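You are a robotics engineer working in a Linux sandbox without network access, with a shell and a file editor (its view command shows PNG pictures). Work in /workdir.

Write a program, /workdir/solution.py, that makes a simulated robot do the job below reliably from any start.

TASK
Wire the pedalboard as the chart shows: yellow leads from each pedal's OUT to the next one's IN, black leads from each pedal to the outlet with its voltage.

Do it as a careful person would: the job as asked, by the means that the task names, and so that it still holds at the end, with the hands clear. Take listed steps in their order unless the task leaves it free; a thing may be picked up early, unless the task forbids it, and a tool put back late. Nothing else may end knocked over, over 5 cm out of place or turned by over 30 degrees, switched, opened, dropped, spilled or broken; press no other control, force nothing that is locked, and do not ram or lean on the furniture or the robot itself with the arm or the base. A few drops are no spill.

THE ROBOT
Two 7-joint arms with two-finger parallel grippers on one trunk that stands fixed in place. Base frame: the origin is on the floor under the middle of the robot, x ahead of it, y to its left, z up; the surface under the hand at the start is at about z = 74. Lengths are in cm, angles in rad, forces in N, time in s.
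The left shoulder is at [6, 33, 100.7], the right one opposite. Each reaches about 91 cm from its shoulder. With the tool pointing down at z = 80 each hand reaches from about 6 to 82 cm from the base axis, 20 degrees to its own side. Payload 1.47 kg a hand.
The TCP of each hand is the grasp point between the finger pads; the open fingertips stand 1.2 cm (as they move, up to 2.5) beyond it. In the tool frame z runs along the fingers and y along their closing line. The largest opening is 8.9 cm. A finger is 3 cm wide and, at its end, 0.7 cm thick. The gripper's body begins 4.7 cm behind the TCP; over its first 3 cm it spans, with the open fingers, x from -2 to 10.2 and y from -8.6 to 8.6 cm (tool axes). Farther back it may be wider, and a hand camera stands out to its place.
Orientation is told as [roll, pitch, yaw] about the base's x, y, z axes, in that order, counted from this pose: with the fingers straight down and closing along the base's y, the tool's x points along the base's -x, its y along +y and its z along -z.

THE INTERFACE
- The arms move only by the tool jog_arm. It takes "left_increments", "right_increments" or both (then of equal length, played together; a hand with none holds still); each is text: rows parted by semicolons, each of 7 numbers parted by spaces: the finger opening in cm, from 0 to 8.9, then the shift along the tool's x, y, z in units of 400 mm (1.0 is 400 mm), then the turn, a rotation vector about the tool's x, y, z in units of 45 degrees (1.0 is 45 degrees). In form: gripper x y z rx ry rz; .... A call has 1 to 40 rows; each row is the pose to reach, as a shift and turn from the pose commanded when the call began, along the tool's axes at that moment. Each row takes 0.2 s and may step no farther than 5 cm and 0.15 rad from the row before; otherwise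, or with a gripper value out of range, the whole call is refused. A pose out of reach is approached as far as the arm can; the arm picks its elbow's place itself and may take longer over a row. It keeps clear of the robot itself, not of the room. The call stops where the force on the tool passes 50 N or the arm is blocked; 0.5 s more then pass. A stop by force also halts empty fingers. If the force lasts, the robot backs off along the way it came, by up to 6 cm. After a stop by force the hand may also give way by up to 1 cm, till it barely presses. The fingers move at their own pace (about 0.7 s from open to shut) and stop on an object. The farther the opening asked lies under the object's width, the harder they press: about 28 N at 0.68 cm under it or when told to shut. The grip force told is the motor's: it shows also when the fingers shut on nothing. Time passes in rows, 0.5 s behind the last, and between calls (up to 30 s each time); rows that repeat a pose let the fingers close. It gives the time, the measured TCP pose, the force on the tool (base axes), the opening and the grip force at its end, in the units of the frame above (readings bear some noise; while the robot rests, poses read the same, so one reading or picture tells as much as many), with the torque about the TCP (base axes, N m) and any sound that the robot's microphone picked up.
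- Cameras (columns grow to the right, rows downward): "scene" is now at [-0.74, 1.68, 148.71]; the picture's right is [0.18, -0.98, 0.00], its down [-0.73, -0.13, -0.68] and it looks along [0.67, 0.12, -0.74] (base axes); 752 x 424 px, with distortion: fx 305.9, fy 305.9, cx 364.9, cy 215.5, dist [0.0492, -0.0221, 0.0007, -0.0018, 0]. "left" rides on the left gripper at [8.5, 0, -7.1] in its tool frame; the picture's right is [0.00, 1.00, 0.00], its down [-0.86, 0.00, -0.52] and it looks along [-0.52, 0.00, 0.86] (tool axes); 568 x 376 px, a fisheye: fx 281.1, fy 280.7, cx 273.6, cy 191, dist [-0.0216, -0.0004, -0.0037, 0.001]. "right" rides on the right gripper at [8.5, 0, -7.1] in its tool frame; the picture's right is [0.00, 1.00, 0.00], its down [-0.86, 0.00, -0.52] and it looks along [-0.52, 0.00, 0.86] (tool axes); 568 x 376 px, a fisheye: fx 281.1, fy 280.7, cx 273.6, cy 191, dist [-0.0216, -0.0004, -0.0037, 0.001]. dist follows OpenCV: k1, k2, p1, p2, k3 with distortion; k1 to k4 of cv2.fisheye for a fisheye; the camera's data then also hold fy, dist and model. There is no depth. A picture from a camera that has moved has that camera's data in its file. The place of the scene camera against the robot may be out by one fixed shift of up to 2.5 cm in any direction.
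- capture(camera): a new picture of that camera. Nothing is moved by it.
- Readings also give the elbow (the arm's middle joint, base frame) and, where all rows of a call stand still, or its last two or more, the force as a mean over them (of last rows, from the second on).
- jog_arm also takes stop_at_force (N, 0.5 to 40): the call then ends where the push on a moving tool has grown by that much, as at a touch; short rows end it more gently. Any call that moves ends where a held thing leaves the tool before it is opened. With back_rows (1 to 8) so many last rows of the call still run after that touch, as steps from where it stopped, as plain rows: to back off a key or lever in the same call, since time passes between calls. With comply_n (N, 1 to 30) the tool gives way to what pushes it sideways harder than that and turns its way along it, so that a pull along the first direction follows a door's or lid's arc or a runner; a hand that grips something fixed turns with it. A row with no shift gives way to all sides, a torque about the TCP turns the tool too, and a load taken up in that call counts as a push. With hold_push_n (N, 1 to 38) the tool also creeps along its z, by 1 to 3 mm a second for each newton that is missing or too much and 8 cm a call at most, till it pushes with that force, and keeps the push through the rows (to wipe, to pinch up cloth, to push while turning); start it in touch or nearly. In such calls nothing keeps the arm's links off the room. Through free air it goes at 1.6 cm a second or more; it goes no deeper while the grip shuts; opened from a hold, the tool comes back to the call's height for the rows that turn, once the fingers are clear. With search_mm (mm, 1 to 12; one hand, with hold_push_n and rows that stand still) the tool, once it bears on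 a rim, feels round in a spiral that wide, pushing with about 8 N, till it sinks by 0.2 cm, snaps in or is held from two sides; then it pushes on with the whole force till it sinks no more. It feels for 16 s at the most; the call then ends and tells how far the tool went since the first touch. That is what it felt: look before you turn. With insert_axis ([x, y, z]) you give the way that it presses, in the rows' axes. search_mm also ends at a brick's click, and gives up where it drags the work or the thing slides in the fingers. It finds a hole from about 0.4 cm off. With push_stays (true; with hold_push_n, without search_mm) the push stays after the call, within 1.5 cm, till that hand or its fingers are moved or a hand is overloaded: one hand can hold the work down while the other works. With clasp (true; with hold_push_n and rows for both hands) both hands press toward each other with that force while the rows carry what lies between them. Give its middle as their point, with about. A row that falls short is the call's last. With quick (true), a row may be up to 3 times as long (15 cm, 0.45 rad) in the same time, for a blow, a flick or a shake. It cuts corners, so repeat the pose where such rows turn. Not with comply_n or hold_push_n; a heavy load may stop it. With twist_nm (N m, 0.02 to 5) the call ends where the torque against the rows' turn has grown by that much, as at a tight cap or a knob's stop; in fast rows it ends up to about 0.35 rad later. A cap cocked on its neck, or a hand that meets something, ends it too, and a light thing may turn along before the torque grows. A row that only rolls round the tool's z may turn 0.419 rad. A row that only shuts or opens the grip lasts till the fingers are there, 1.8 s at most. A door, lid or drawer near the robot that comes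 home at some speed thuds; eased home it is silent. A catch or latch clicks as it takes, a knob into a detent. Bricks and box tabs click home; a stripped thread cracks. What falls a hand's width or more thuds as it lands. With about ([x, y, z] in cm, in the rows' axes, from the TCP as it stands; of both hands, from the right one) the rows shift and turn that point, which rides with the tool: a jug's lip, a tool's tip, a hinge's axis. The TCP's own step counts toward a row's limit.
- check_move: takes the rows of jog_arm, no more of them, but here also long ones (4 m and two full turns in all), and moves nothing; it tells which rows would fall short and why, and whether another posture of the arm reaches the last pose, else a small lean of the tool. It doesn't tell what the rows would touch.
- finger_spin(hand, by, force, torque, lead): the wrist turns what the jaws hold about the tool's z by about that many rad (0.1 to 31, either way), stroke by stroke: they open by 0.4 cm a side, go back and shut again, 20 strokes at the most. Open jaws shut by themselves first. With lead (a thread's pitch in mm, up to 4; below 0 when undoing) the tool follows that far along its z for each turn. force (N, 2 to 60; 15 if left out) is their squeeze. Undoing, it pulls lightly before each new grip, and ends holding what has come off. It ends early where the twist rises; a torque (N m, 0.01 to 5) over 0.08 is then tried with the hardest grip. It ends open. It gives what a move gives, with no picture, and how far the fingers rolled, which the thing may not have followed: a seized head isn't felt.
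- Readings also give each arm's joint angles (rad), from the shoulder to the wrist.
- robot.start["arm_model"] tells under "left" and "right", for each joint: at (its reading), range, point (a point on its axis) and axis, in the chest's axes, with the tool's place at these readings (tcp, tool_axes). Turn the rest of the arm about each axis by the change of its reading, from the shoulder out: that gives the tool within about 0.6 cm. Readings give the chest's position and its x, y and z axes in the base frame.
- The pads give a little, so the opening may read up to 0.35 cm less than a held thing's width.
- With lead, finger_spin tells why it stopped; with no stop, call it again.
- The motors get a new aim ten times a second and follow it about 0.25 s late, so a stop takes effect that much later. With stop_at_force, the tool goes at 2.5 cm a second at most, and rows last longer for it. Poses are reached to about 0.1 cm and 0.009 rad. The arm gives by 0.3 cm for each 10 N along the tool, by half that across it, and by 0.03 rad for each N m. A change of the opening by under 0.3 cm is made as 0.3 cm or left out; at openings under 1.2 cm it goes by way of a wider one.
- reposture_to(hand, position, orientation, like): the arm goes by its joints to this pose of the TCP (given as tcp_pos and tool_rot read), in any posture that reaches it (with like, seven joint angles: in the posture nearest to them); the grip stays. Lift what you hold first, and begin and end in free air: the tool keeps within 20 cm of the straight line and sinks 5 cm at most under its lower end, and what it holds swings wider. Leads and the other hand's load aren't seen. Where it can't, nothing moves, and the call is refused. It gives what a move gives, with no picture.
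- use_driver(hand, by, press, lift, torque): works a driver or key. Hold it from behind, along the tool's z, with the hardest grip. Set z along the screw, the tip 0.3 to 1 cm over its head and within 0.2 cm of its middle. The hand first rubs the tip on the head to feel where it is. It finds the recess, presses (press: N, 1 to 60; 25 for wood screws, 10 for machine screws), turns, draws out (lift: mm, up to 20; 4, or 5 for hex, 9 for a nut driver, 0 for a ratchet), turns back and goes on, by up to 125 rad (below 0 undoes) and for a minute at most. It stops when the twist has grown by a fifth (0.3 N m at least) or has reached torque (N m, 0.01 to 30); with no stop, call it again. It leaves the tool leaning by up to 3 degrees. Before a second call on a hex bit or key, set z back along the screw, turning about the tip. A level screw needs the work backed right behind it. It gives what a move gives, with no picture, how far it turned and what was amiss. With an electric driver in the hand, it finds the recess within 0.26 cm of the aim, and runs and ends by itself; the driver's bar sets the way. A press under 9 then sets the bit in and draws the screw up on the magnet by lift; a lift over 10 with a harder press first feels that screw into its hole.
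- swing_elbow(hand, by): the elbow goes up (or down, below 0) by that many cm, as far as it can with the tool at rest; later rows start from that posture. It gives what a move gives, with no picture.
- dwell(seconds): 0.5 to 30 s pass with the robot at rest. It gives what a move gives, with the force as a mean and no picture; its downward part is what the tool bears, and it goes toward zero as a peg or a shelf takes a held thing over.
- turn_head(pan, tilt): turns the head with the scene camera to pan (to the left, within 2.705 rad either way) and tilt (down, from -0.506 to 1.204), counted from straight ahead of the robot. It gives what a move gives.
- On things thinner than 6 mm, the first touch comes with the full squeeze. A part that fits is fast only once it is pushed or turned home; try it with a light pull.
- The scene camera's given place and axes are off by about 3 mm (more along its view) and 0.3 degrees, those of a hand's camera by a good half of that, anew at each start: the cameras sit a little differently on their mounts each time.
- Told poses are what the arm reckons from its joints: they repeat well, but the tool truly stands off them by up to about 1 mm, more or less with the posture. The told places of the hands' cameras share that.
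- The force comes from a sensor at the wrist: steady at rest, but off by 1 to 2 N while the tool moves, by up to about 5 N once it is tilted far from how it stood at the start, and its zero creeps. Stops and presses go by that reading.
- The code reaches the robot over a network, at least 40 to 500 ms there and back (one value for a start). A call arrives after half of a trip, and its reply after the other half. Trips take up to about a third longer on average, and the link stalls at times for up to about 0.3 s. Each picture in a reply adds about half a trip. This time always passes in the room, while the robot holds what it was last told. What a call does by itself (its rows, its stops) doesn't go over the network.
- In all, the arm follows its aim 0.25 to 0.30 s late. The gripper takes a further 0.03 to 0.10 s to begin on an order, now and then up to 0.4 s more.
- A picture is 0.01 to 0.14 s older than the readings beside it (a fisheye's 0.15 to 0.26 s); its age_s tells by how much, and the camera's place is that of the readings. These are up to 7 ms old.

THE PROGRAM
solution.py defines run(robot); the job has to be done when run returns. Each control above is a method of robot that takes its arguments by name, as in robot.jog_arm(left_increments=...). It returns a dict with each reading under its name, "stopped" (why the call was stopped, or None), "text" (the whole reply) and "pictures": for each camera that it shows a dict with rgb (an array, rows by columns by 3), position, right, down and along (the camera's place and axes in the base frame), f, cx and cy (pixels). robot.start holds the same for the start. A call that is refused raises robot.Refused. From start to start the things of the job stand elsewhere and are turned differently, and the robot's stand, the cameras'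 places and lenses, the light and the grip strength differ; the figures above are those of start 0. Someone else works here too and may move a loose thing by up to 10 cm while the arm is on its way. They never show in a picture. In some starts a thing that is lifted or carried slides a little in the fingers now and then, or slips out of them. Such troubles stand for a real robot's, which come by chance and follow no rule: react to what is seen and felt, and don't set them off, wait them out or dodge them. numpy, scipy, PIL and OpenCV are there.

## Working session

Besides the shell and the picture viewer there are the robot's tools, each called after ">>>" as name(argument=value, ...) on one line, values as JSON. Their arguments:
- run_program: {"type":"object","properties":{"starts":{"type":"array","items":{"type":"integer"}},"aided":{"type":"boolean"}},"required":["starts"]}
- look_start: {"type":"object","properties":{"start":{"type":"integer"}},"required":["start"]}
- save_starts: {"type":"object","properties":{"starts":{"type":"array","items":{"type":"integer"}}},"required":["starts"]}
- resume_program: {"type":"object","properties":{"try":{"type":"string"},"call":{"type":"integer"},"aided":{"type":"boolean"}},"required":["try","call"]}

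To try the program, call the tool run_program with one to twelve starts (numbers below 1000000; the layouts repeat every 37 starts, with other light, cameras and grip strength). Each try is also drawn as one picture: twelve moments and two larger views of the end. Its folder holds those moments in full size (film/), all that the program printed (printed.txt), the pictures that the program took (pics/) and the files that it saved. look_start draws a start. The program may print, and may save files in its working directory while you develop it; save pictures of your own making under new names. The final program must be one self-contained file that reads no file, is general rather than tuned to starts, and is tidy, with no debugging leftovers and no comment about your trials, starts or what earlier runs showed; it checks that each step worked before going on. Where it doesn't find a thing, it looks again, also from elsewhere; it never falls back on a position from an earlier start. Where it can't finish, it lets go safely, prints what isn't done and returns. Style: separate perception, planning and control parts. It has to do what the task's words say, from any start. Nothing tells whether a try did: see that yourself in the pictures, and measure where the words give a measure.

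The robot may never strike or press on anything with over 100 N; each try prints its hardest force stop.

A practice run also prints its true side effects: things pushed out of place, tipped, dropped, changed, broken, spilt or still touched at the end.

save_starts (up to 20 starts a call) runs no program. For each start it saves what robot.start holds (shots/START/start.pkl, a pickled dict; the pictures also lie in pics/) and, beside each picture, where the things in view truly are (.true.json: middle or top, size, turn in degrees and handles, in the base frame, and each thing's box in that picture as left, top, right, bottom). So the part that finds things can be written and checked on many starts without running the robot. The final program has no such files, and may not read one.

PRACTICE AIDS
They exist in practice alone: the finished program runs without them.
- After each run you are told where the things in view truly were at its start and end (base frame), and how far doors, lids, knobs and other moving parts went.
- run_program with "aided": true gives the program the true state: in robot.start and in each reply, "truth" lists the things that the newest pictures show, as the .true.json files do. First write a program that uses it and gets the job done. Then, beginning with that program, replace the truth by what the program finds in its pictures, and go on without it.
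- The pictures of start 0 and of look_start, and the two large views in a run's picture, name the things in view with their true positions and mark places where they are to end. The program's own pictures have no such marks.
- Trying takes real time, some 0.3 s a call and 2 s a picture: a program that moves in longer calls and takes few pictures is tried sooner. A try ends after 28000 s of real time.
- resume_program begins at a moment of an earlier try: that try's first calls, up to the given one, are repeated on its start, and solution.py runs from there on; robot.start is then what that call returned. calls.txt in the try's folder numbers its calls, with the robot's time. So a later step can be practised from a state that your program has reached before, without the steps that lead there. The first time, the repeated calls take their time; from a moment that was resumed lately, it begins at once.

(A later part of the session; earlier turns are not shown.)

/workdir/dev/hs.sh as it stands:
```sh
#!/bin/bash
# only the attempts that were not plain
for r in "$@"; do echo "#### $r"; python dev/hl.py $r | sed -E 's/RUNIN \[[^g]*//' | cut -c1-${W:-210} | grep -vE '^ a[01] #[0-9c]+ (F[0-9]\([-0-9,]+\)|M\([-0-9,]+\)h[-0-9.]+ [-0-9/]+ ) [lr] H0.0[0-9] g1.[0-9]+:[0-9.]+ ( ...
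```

```bash
cd /workdir; ls runs | grep ^045_; W=230 dev/hs.sh $(ls runs | grep ^045_) | head -300
```

```text
045_start259
045_start271
045_start280
045_start281
045_start282
045_start283
045_start284
045_start286
045_start287
045_start288
045_start291
045_start295
#### 045_start259
 #0c3 ORDER 6 [('FUZZ OUT', 16), ('PHASER OUT', -3), ('DELAY OUT',
== DELAY OUT, REVERB IN
 a1 #23c179 M(-2,-21)h-0.2 2/23  nograsp TUG(-7,-20>-18,-25)
 a2 #25c191 M(-15,-27)h-1.6 2/23  r H0.00 g1.36:2.25 g1.39:2.11 SNAP
== FUZZ 9V, POWER 9V
 a0 #29c224 F4(-8,23) l Hnograsp
 a1 #31c231 F4(-8,23) l H0.00 g1.21:2.11 hoist LANDING [-19. -4.] g1.21:2.12 DROOP 0.24 0.00 SNAP
 a2 #35c270 M(-27,6)h3.1 4/21  l H0.00 g1.21:2.14 g1.21:2.15 DROOP 0.24 0.00 SNAP
== REVERB 24V, POWER 24V
 a0 #39c302 F4(-14,-33) r H0.00 g1.21:2.08 hoist LANDING [-22. 2.] g1.21:2.03 DROOP 0.20 0.00 SNAP
 a1 #43c340 M(-25,-1)h2.4 4/21  l H0.00 g1.21:2.11 g1.21:2.16 DROOP 0.20 0.00 SNAP
== PHASER 18V, POWER 18V
 a0 #47c371 F2(-17,37) l H0.00 g1.21:2.10 g1.21:2.07 DROOP 0.24 0.00 SNAP
 a1 #51c404 M(-21,31)h2.2 6/20  l H0.00 g1.21:1.99 g1.21:2.05 DROOP 0.24 0.00 SNAP
== DELAY 12V, POWER 12V
 a0 #55c438 F2(-1,-38) r H0.00 g1.16:2.16 hoist LANDING [-19. -38.] g1.16:2.07 DROOP 0.20 0.00 SNAP
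 a1 #59c475 M(-20,-31)h-1.6 2/23  l H0.00 g1.21:2.11 g1.21:2.10 DROOP 0.24 0.00 SNAP END
#### 045_start271
 #0c3 ORDER 6 [('FUZZ OUT', 29), ('PHASER OUT', 7), ('DELAY OUT', 
== FUZZ 9V, POWER 9V
 a0 #27c220 F4(-11,43) l H0.00 g1.20:2.01 hoist LANDING [-19. -4.] g1.20:2.05 DROOP 0.24 0.00 SNAP
 a1 #31c260 M(-19,2)h-1.4 2/16  l H0.00 g1.20:2.07 g1.20:2.06 DROOP 0.24 0.00 SNAP
== REVERB 24V, POWER 24V
 a0 #35c293 F4(-10,-27) r H0.00 g1.20:2.03 hoist LANDING [-19. 4.] g1.20:2.07 DROOP 0.24 0.00 SNAP
 a1 #39c332 M(-14,-40)h-1.8 416/-23 M(-9,-40)h-1.1 310/-23 M(-9,-40)h-1.1 471/-23 M(-14,-40)h-1.8 505/-23  nograsp TUG(-17,-2>-14,-2)
 a2 #44c352 M(-9,-40)h-1.1 359/-23 M(-9,-40)h-1.1 307/-23 M(-9,-40)h-1.1 475/-23 M(-9,-40)h-1.1 406/-23  nograsp TUG(-14,-1>-19,-7)
 a3 #49c372 M(-14,-40)h-1.8 430/-23 M(-14,-40)h-1.9 349/-23 M(-9,-40)h-1.1 471/-23 M(-9,-40)h-1.1 340/-23  nograsp TUG(-19,-6>-22,-35)
 a4 #54c393 M(-9,-40)h-1.1 5/-3 M(-9,-40)h-1.1 4/-2 M(-21,-40)h-2.0 1/6  r H0.00 g1.15:2.29 g1.15:2.33 DROOP 0.84 0.39 SNAP
== PHASER 18V, POWER 18V
 a0 #60c434 F2(-16,29) l H0.00 g1.20:2.19 g1.20:2.21 DROOP 0.24 0.00 SNAP
 a1 #64c467 M(-7,23)h0.7 6/19  l H0.00 g1.20:1.93 g1.20:1.96 DROOP 0.12 0.00 SNAP
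== DELAY 12V, POWER 12V
 a0 #68c503 F2(-9,-39) r H0.00 g1.20:2.13 g1.20:2.15 DROOP 0.20 0.00 SNAP
 a1 #72c535 M(-19,-28)h-1.8 8/14  r H0.00 g1.20:2.26 g1.20:2.32 DROOP 0.88 0.42 SNAP END
#### 045_start280
 #0c3 ORDER 6 [('FUZZ OUT', 28), ('PHASER OUT', 2), ('DELAY OUT', 
== FUZZ OUT, PHASER IN
 a0 #3c11 F4(-14,26) l H0.00 
 a2 #9c53 M(-16,27)h1.7 2/23  l H0.00 g1.37:2.28 g1.40:2.26 SNAP
== DELAY OUT, REVERB IN
 a1 #25c191 M(-4,-8)h0.7 3/12  nograsp TUG(-7,-12>-16,-9)
 a2 #27c205 M(-4,-7)h0.9 2/20  nograsp TUG(-10,-11>-18,-13)
 a3 #29c219 M(-5,-5)h1.1 2/18  nograsp TUG(-8,-10>-17,-5)
 a4 #31c233 M(-11,-4)h1.8 2/16  r H0.16 g1.37:NO
 a5 #34c246 M(-10,-4)h1.3 5/18  r H0.00 g1.15:NO
 a6 #37c258 M(-9,-3)h1.3 4/14  r H0.00 
 a7 #39c265 M(-9,-3)h1.3 5/20  r TUG(-9,-2>-18,-1)
 a8 #41c281 ANEW REVERB IN False
 a9 #42c296 MOVED M(-5,-6)h1.0 2/17  nograsp TUG(-9,-11>-18,-11)
 a10 #46c316 M(-4,-7)h0.4 3/12  nograsp TUG(-12,-16>-14,-19)
 a11 #49c330 M(-3,-9)h0.7 2/17  nograsp TUG(-13,-12>-17,-15)
 a12 #51c344 M(-12,-5)h1.5 2/23  r H0.21 
 a13 #53c353 M(-12,-5)h1.6 2/23  r H0.19 g1.37:2.59 SLIDE -4.00 SETDOWN [-18. -9.]
 a14 #58c379 M(-10,-5)h1.5 2/22  r H0.12 
 a15 #60c386 M(-10,-5)h1.5 2/23  r TUG(-10,-4>-12,1)
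== FUZZ 9V, POWER 9V
 a0 #62c399 F4(-5,38) l H0.00 
 a1 #64c406 F4(-4,42) l H0.00 g1.21:2.16 hoist LANDING [-19. -4.] g1.21:2.15 NOBOARD SETDOWN [-13. 22.]
 a2 #70c437 F3(-12,24)notwin l H0.00 g1.21:2.04 hoist LANDING [-19. -4.] g1.21:2.04 DROOP 0.20 0.00 SNAP
 a3 #74c475 M(-16,-4)h-2.0 3/22  l H0.00 g1.21:2.19 g1.21:2.19 DROOP 0.20 0.00 SNAP
== REVERB 24V, POWER 24V
 a0 #78c507 F4(-4,-26) nograsp TUG(-4,-26>-10,-26)
 a1 #80c520 F4(-5,-22) nograsp TUG(-6,-22>-11,-22) STOP@527[ the held thing left the tool;]
 a2 #82c533 F4(-4,-26) nograsp TUG(-4,-26>-10,-30)
 a3 #84c546 F4(-5,-22) nograsp TUG(-6,-22>-14,-25)
 a4 #86c559 F4(5,-42) r H0.00 g1.21:2.10 hoist LANDING [-19. 4.] g1.21:2.20 DROOP 0.16 0.00 SNAP
 a5 #90c600 M- M- M- M-  nograsp TUG(-20,-21>-3,-40)
 a6 #95c624 M(-20,-34)h2.8 6/19  r H0.00 g1.21:2.27 g1.21:2.36 DROOP 0.16 0.00 SNAP
== PHASER 18V, POWER 18V
 a0 #99c662 F2(2,36) nograsp TUG(0,36>-9,36)
 a1 #101c674 F2(-7,37) l H0.00 g1.21:2.25 hoist LANDING [-19. 38.] g1.21:2.22 DROOP 0.20 0.00 SNAP
 a2 #105c710 M(-19,21)h1.4 2/23  l H0.00 g1.21:2.07 g1.21:2.00 DROOP 0.16 0.00 SNAP
== DELAY 12V, POWER 12V
 a0 #109c744 F2(-4,-27) nograsp TUG(-5,-27>-11,-34)
 a1 #111c757 F2(-4,-27) nograsp TUG(-5,-27>-15,-30)
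 a2 #113c770 F2(-4,-27) nograsp TUG(-4,-27>-8,-38)
 a3 #115c783 F2(-5,-22) nograsp TUG(-7,-22>-17,-21) STOP@790[ the force on the tool passed ]
 a4 #117c796 F2(-6,-24) nograsp TUG(-7,-25>-16,-25)
 a5 #119c809 F2(-6,-24) nograsp TUG(-7,-24>-16,-34)
 a6 #121c822 F2(-6,-24) nograsp TUG(-7,-25>-14,-37)
 a7 #123c835 F2(-6,-24) nograsp TUG(-7,-25>-11,-22)
 a8 #125c848 F2(-6,-24) nograsp TUG(-7,-25>-15,-29)
 a9 #127c861 F2(-4,-27) nograsp TUG(-4,-27>-9,-38)
 a10 #129c876 F2(-4,-28) nograsp TUG(-4,-28>-11,-34)
 a11 #131c889 F2(-6,-24) nograsp TUG(-7,-25>-17,-21)
 a12 #133c902 F2(-4,-28) nograsp TUG(-6,-28>-14,-38)
 a13 #135c915 F2(-6,-24) nograsp TUG(-7,-25>-9,-30)
 a14 #137c928 F2(-6,-24) nograsp TUG(-7,-25>-16,-25)
 a15 #139c941 F2(-4,-27) nograsp TUG(-4,-27>-8,-37)
== DELAY OUT, REVERB IN
 a0 #144c968 M- M(-2,-8)h0.6 3/19  nograsp TUG(-6,-10>-18,-10)
 a1 #148c981 M- M- M- M(-2,-8)h0.9 4/14  nograsp TUG(-10,-11>-9,-7)
 a2 #153c1003 M- M(-4,-4)h2.6 16/1 M(-5,-3)h1.2 3/22  nograsp TUG(-8,-8>-17,-6)
 a3 #157c1022 M- M(-4,-4)h1.1 3/12  nograsp TUG(-12,-11>-18,-16)
 a4 #160c1038 M(-11,-5)h1.5 2/23  r H0.06 g1.40:1.98 SLIDE -4.00 SETDOWN [-13. -22.]
 a5 #165c1063 M(-14,-22)h-0.7 11/14  r H0.24 
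 a6 #167c1073 M(-15,-20)h-1.1 11/14  r H0.12 g1.37:1.30
 a7 #170c1087 ANEW REVERB IN True STOP@1096[ the force on the tool passed ] STOP@1097[ the force on the tool passed ] POP@1098 g1.37:2.33 hoist
#### 045_start281
 #0c3 ORDER 6 [('FUZZ OUT', 28), ('PHASER OUT', 3), ('DELAY OUT', 
== FUZZ 9V, POWER 9V
 a0 #27c221 F4(-4,35) nograsp TUG(-5,35>-8,38)
 a1 #29c233 F4(-7,38) l H0.00 g1.37:2.13 hoist LANDING [-19. -4.] g1.37:2.18 DROOP 0.24 0.00 SNAP
 a2 #33c273 M(-20,2)h-1.7 2/6 M(-20,2)h-1.7 5/4 M(-20,2)h-1.6 1/8 M(-20,2)h-1.6 2/5  nograsp TUG(-19,17>-20,19)
 a3 #38c291 M(-21,4)h-1.7 2/24 M(-19,10)h-0.9 6/19  l H0.14 g1.18:1.79 g1.18:1.83 DROOP 0.32 0.00 SNAP
== REVERB 24V, POWER 24V
 a0 #43c327 F5(-5,-29) nograsp TUG(-5,-29>-10,-27)
 a1 #45c339 F5(-9,-27) r H0.00 g1.18:2.20 hoist LANDING [-18. 5.] g1.18:2.05 DROOP 0.20 0.00 SNAP
 a2 #49c378 M(-20,-8)h1.3 2/23  r H0.00 g1.18:2.04 g1.18:2.09 DROOP 0.12 0.00 SNAP
== PHASER 18V, POWER 18V
 a0 #53c409 F1(-22,4)notwin l H0.03 g1.18:2.03 hoist HAUL HAUL HAUL HAUL SETDOWN [-13. 25.]
 a1 #58c441 F2(-13,25) l H0.00 g1.15:2.08 hoist HAUL HAUL HAUL HAUL SETDOWN [-8. 39.]
 a2 #63c480 F2(-13,19)notwin l H0.26 g1.18:2.26 hoist HAUL HAUL HAUL HAUL SETDOWN [-13. 27.]
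 a3 #68c515 F2(-13,28)notwin l H0.00 g1.18:2.13 hoist HAUL HAUL HAUL HAUL SETDOWN [-8. 35.]
 a4 #73c547 F2(-8,35)notwin l H0.00 g1.18:2.05 hoist HAUL HAUL HAUL HAUL SETDOWN [-17. 29.]
 a5 #78c580 F2(-17,30)notwin l H0.00 g1.18:2.09 hoist HAUL HAUL HAUL HAUL SETDOWN [-8. 35.]
 a6 #83c612 F2(-8,40) l H0.00 g1.18:2.13 g1.18:2.08 DROOP 0.52 0.16 SNAP
 a7 #87c644 M(-11,28)h0.1 8/17  l H0.00 g1.18:2.09 g1.18:2.13 DROOP 0.28 0.00 SNAP
== DELAY 12V, POWER 12V
 a0 #91c678 F2(-14,-41) r H0.00 g1.18:2.17
#### 045_start282
 #0c3 ORDER 6 [('FUZZ OUT', 22), ('PHASER OUT', 6), ('DELAY OUT', 
== DELAY OUT, REVERB IN
 a1 #23c180 M(-2,-19)h-0.1 2/23  nograsp TUG(-7,-19>-12,-28)
 a2 #25c192 M(-10,-30)h-1.2 2/24  r H0.00 g1.39:2.35 g1.39:2.42 SNAP
== FUZZ 9V, POWER 9V
 a0 #29c234 F4(-10,22) l H0.00 
 a1 #31c243 F4(-10,22) l H0.00 
 a2 #33c252 F4(-8,25) nograsp TUG(-8,25>-12,28)
 a3 #35c264 F4(-12,22) l H0.00 
 a4 #37c273 F4(-12,22) l H0.00 g1.19:2.03 hoist LANDING [-19. -4.] g1.19:1.98 DROOP 0.24 0.00 SNAP
 a5 #41c311 M(-19,12)h-1.5 1/24  l H0.00 g1.19:2.08 g1.19:2.09 DROOP 0.24 0.00 SNAP
== REVERB 24V, POWER 24V
 a0 #45c344 F4(-14,-25) r H0.00 g1.19:1.97 hoist LANDING [-24. -0.] g1.19:2.09 DROOP 0.24 0.00 SNAP
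 a1 #49c381 M- M- M- M-  nograsp TUG(-24,-9>-20,-4)
 a2 #54c401 M(-24,1)h2.6 4/21  l H0.00 g1.16:2.15 g1.19:2.10 DROOP 0.24 0.00 SNAP
== PHASER 18V, POWER 18V
 a0 #58c434 F2(-4,41) l H0.00 g1.19:2.10 hoist LANDING [-19. 38.] g1.19:2.13 DROOP 0.24 0.00 SNAP
 a1 #62c471 M(-20,20)h1.5 2/23  l H0.00 g1.19:2.11 g1.19:2.10 DROOP 0.24 0.00 SNAP
== DELAY 12V, POWER 12V
 a0 #66c506 F2(-15,-38) r H0.00 g1.19:1.86 g1.19:1.99 DROOP 0.24 0.00 SNAP
 a1 #70c539 M(-19,-37)h-1.9 4/21  r H0.00 g1.19:2.20 g1.19:2.27 DROOP 0.24 0.00 SNAP END
#### 045_start283
 #0c3 ORDER 6 [('FUZZ OUT', 17), ('PHASER OUT', -5), ('DELAY OUT',
== DELAY OUT, REVERB IN
 a1 #23c179 M(-3,-21)h-0.3 2/22  nograsp TUG(-9,-18>-13,-26)
 a2 #25c191 M(-8,-25)h-0.9 2/23  r H0.00 g1.40:2.14 g1.40:2.18 SNAP
== FUZZ 9V, POWER 9V
 a0 #29c224 F4(-5,26) nograsp TUG(-6,26>-10,26)
 a1 #31c236 F4(-9,27) l H0.00 g1.21:2.26 hoist LANDING [-19. -4.] g1.21:2.25 DROOP 0.20 0.00 SNAP
 a2 #35c275 M- M- M- M-  nograsp TUG(-22,16>-7,6)
 a3 #40c294 M(-21,8)h2.7 7/18  l H0.00 g1.21:2.11 g1.21:2.07 DROOP 0.24 0.00 SNAP
== REVERB 24V, POWER 24V
 a0 #44c325 F4(1,-38) r H0.00 g1.21:2.19 hoist LANDING [-19. 4.] g1.21:2.30 DROOP 0.28 0.00 SNAP
 a1 #48c366 M(-19,-12)h1.5 2/23  l H0.00 g1.21:2.14 g1.15:2.10 DROOP 0.20 0.00 SNAP
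== PHASER 18V, POWER 18V
 a0 #52c398 F2(-9,42) l H0.00 g1.21:2.11 g1.21:2.14 DROOP 0.24 0.00 SNAP
 a1 #56c431 M(-14,35)h1.8 5/20  l H0.00 g1.21:2.08 g1.21:2.07 DROOP 0.20 0.00 SNAP
== DELAY 12V, POWER 12V
 a0 #60c466 F2(-5,-35) r H0.24 
 a1 #62c473 F2(-7,-34) r H0.30 g1.21:1.91 hoist LANDING [-18. -39.] g1.21:2.00 DROOP 0.28 0.00 SNAP
 a2 #66c512 M(-18,-35)h-1.1 4/21  r H0.00 g1.21:2.12 g1.21:2.15 DROOP 0.24 0.00 SNAP END
#### 045_start284
 #0c3 ORDER 6 [('FUZZ OUT', 28), ('PHASER OUT', -1), ('DELAY OUT',
== PHASER OUT, DELAY IN
 a1 #15c109 M(-4,1)h-0.5 2/23  nograsp TUG(-8,3>-13,-1)
 a2 #17c121 M(-10,-4)h-1.3 2/24  r H0.00 g1.40:2.21 g1.40:2.26 SNAP
== FUZZ 9V, POWER 9V
 a0 #29c221 F4(-9,23) l H0.00 g1.20:2.02 hoist HAUL LANDING [-19. -4.] g1.20:1.96 DROOP 0.24 0.00 SNAP
 a1 #33c264 M(-16,4)h-2.2 7/18  l H0.00 g1.20:2.21 g1.20:2.14 DROOP 0.20 0.00 SNAP
== REVERB 24V, POWER 24V
 a0 #37c297 F4(-10,-24) r H0.00 g1.20:2.24 hoist LANDING [-19. 4.] g1.20:2.18 DROOP 0.16 0.00 SNAP
 a1 #41c334 M(-21,3)h2.2 3/22  l H0.00 g1.15:2.14 g1.20:2.05 DROOP 0.24 0.00 SNAP
== PHASER 18V, POWER 18V
 a0 #45c367 F2(-21,39) l H0.00 g1.20:2.08 g1.20:2.05 DROOP 0.20 0.00 SNAP
 a1 #49c400 M(-20,31)h1.8 7/18  l H0.00 g1.20:2.06 g1.20:1.96 DROOP 0.24 0.00 SNAP
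== DELAY 12V, POWER 12V
 a0 #53c435 F2(3,-41) r H0.00 g1.20:2.27 hoist LANDING [-19. -38.] g1.20:2.23 DROOP 0.16 0.00 SNAP
 a1 #57c473 M(-19,-21)h-1.5 2/23  r H0.00 g1.20:2.21 g1.20:2.23 DROOP 0.20 0.00 SNAP END
#### 045_start286
 #0c3 ORDER 6 [('FUZZ OUT', 21), ('DELAY OUT', -12), ('PHASER OUT'
== DELAY OUT, REVERB IN
 a0 #11c77 F4(-11,-12) r H0.00 g1.39:2.23 SLIDE 6.08 g1.39:2.22 SNAP
 a1 #15c112 M(-4,-15)h-0.7 5/13  nograsp TUG(-8,-14>-13,-5)
 a2 #17c127 M- M(-2,-16)h0.5 2/20  nograsp TUG(-7,-17>-18,-25)
 a3 #20c141 M(-12,-28)h-1.4 1/24  r H0.00 g1.39:2.21 g1.39:2.16 SNAP
== FUZZ 9V, POWER 9V
 a0 #32c245 F4(-13,29) l H0.00 g1.19:2.04 hoist LANDING [-19. -4.] g1.19:2.07 DROOP 0.24 0.00 SNAP
 a1 #36c282 M(-17,-5)h-1.9 4/22  l H0.00 g1.19:2.09 g1.19:2.11 DROOP 0.20 0.00 SNAP
== REVERB 24V, POWER 24V
 a0 #40c315 F3(-16,-40) r H0.00 g1.19:2.30 g1.19:2.28 DROOP 0.24 0.00 SNAP
 a1 #44c347 M(-18,-34)h-2.2 9/13  l H0.20 g1.19:2.08 g1.19:2.14 DROOP 0.24 0.00 SNAP
== PHASER 18V, POWER 18V
 a0 #48c382 F2(-18,42) l H0.00 g1.19:2.08 g1.19:2.14 DROOP 0.20 0.00 SNAP
 a1 #52c416 M(-20,36)h2.0 4/21  l H0.00 g1.19:2.15 g1.19:2.19 DROOP 0.24 0.00 SNAP
== DELAY 12V, POWER 12V
 a0 #56c448 F1(-19,-31)notwin r H0.00 g1.19:2.04 hoist LANDING [-19. -38.] g1.19:2.06 DROOP 0.20 0.00 SNAP
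 a1 #60c485 M(-19,-28)h-1.8 2/23  l H0.00 g1.19:2.17 g1.16:2.19 DROOP 0.20 0.00 SNAP END
#### 045_start287
 #0c3 ORDER 6 [('FUZZ OUT', 24), ('PHASER OUT', 5), ('DELAY OUT', 
== FUZZ OUT, PHASER IN
 a0 #3c11 F4(-8,22) nograsp TUG(-8,22>-12,19)
 a2 #9c64 M(-2,15)h-0.1 2/23  nograsp TUG(-12,16>-18,13)
 a3 #11c76 M(-13,7)h-1.4 2/23  l H0.00 g1.41:2.20 g1.41:2.25 SNAP
== FUZZ 9V, POWER 9V
 a0 #31c247 F4(0,42) l H0.00 g1.22:2.05 hoist LANDING [-19. -4.] g1.22:2.03 DROOP 0.16 0.00 SNAP
 a1 #35c286 M(-10,-4)h2.3 19/2 M(-8,-6)h-1.1 5/15  l H0.03 g1.22:2.10 SLIDE -4.00 SETDOWN [-18. 3.]
 a2 #41c313 M(-8,0)h-0.7 5/20  l H0.00 
 a3 #43c322 M(-8,0)h-0.7 5/20  l H0.00 
 a4 #45c331 M(-8,0)h-0.8 5/20  l TUG(-12,5>-14,4)
 a5 #47c343 M(-12,-2)h-1.2 4/21  l H0.00 g1.22:2.02 g1.22:2.02 DROOP 0.20 0.00 SNAP
== REVERB 24V, POWER 24V
 a0 #51c375 F3(-17,-34) r H0.00 g1.22:2.13 hoist LANDING [-19. 4.] g1.22:2.03 DROOP 0.20 0.00 nosnap search SNAP
 a1 #55c420 M(-19,-14)h1.5 2/11  r H0.00 g1.15:2.04 g1.15:2.11 DROOP 0.24 0.00 SNAP
== PHASER 18V, POWER 18V
 a0 #59c453 F2(-11,36) l H0.00 g1.22:2.11 g1.22:2.11 DROOP 0.20 0.00 SNAP
 a1 #63c484 M(-16,30)h2.2 8/17  l H0.00 g1.22:1.90 g1.22:1.97 DROOP 0.24 0.00 SNAP
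== DELAY 12V, POWER 12V
 a0 #67c517 F1(-8,-21)notwin nograsp TUG(-10,-22>-12,-25)
 a1 #69c529 F1(-6,-25)notwin nograsp TUG(-6,-25>-10,-30)
 a2 #71c541 F1(-10,-29)notwin r H0.00 g1.22:2.11 hoist LANDING [-19. -38.] g1.22:2.16 DROOP 0.28 0.00 SNAP
 a3 #75c577 M(-15,-26)h-0.7 2/23  r H0.00 g1.22:2.11 g1.22:2.09 DROOP 0.24 0.00 nosnap search SNAP END
#### 045_start288
 #0c3 ORDER 6 [('FUZZ OUT', 29), ('PHASER OUT', 2), ('DELAY OUT', 
== FUZZ 9V, POWER 9V
 a0 #27c219 F4(-11,30) l H0.00 g1.20:2.19 hoist LANDING [-19. -4.] g1.20:2.14 DROOP 0.20 0.00 SNAP
 a1 #31c256 M(-18,-4)h-2.1 4/21  r H0.00 g1.20:2.14 g1.20:2.27 DROOP 0.20 0.00 SNAP
== REVERB 24V, POWER 24V
 a0 #35c288 F4(-10,-30) r H0.00 g1.20:2.18 hoist HAUL LANDING [-19. 4.] g1.20:2.21 DROOP 0.20 0.00 SNAP
 a1 #39c330 M(-18,-3)h1.4 1/24  l H0.00 g1.20:2.12 g1.20:2.08 DROOP 0.20 0.00 SNAP
== PHASER 18V, POWER 18V
 a0 #43c363 F2(-7,40) l H0.00 g1.15:2.25 hoist HAUL LANDING [-19. 38.] g1.15:2.26 DROOP 0.20 0.00 SNAP
 a1 #47c408 M(-21,17)h1.7 2/23  l H0.00 g1.15:2.07 g1.20:1.98 DROOP 0.24 0.00 SNAP
== DELAY 12V, POWER 12V
 a0 #51c442 F2(-11,-42) r H0.00 g1.20:2.14 g1.15:2.20 DROOP 0.20 0.00 SNAP
 a1 #55c476 M(-15,-35)h-1.7 4/21  r H0.00 g1.20:2.10 g1.20:2.24 DROOP 0.24 0.00 SNAP END
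#### 045_start291
 #0c3 ORDER 6 [('FUZZ OUT', 24), ('PHASER OUT', 1), ('DELAY OUT', 
== FUZZ OUT, PHASER IN
 a1 #7c50 M(-2,15)h-0.1 2/22  nograsp TUG(-7,15>-13,9)
 a2 #9c62 M(-10,6)h-1.3 2/23  l H0.00 g1.41:2.30 g1.41:2.32 SNAP
== FUZZ 9V, POWER 9V
 a0 #29c230 F4(-8,34) l H0.05 g1.20:2.49 hoist LANDING [-19. -4.] g1.20:2.43 DROOP 0.24 0.00 SNAP
 a1 #33c270 M(-18,13)h-1.4 2/24  l H0.00 g1.20:2.18 g1.15:2.10 DROOP 0.16 0.00 SNAP
== REVERB 24V, POWER 24V
 a0 #37c303 F4(-6,-32) r H0.04 g1.20:2.09 hoist LANDING [-19. 4.] g1.15:2.03 DROOP 0.24 0.00 SNAP
 a1 #41c343 M(-21,2)h2.3 4/17  l H0.03 g1.20:2.72 g1.20:2.60 DROOP 0.28 0.00 nosnap search SNAP
== PHASER 18V, POWER 18V
 a0 #45c384 F2(3,39) l H0.03 g1.20:2.28 hoist THUD@393 LANDING [-14. 41.] g1.20:2.26 DROOP 0.28 0.00 SNAP
 a1 #49c420 M(-17,31)h1.5 2/23  l H0.00 g1.20:2.16 g1.20:2.09 DROOP 0.24 0.00 SNAP
== DELAY 12V, POWER 12V
 a0 #53c452 F2(4,-40) r H0.03 g1.20:2.47 hoist LANDING [-19. -38.] g1.20:2.27 DROOP 0.20 0.00 SNAP
 a1 #57c490 M(-19,-20)h-1.5 2/23  l H0.00 g1.20:2.21 g1.15:2.20 DROOP 0.20 0.00 SNAP END
#### 045_start295
 #0c3 ORDER 6 [('FUZZ OUT', 23), ('DELAY OUT', -11), ('PHASER OUT'
== PHASER OUT, DELAY IN
 a0 #19c149 F2(-9,0) nograsp TUG(-9,0>-13,3)
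 a2 #25c196 M(-3,2)h-0.4 2/23  nograsp TUG(-8,4>-13,-3)
 a3 #27c210 M(-8,-3)h-1.1 2/23  l H0.00 g1.37:2.31 g1.41:2.23 SNAP
== FUZZ 9V, POWER 9V
 a0 #31c246 F4(-7,24) l H0.00 g1.20:1.97 hoist LANDING [-19. -4.] g1.20:1.91 DROOP 0.28 0.00 SNAP
 a1 #35c284 M(-19,-4)h-2.0 3/22  l H0.00 g1.20:2.14 g1.20:2.09 DROOP 0.24 0.00 SNAP
== REVERB 24V, POWER 24V
 a0 #39c317 F4(-11,-21) r H0.34 
 a1 #41c324 F4(-11,-21) r H0.31 
 a2 #43c333 F4(-12,-23) r H0.11 
 a3 #45c340 F4(-10,-38) r H0.00 g1.20:2.04 hoist LANDING [-19. 4.] g1.20:1.90 DROOP 0.32 0.00 SNAP
 a4 #49c379 M(-18,1)h2.6 6/7 M(-18,1)h2.6 8/3 M(-18,1)h2.6 4/6  l H0.00 g1.20:2.15 g1.20:2.08 DROOP 0.24 0.00 SNAP
== PHASER 18V, POWER 18V
 a0 #55c417 F2(-23,34) l H0.00 g1.20:2.10 g1.20:2.06 DROOP 0.24 0.00 SNAP
 a1 #59c451 M(-26,33)h2.3 2/23  l H0.00 g1.20:2.06 g1.20:2.05 DROOP 0.24 0.00 SNAP
== DELAY 12V, POWER 12V
 a0 #63c487 F2(-12,-23) r H0.21 g1.20:2.48 hoist HAUL LANDING [-19. -38.] g1.20:2.31 DROOP 0.28 0.00 SNAP
 a1 #67c529 M(-7,-21)h-1.0 5/20  r Hnograsp
 a2 #69c536 M(-7,-21)h-1.0 6/19  r TUG(-14,-12>-18,-20)
 a3 #71c548 M(-8,-24)h-0.5 2/23  r H0.00 g1.20:2.07 g1.20:2.09 DROOP 0.20 0.00 SNAP END
```

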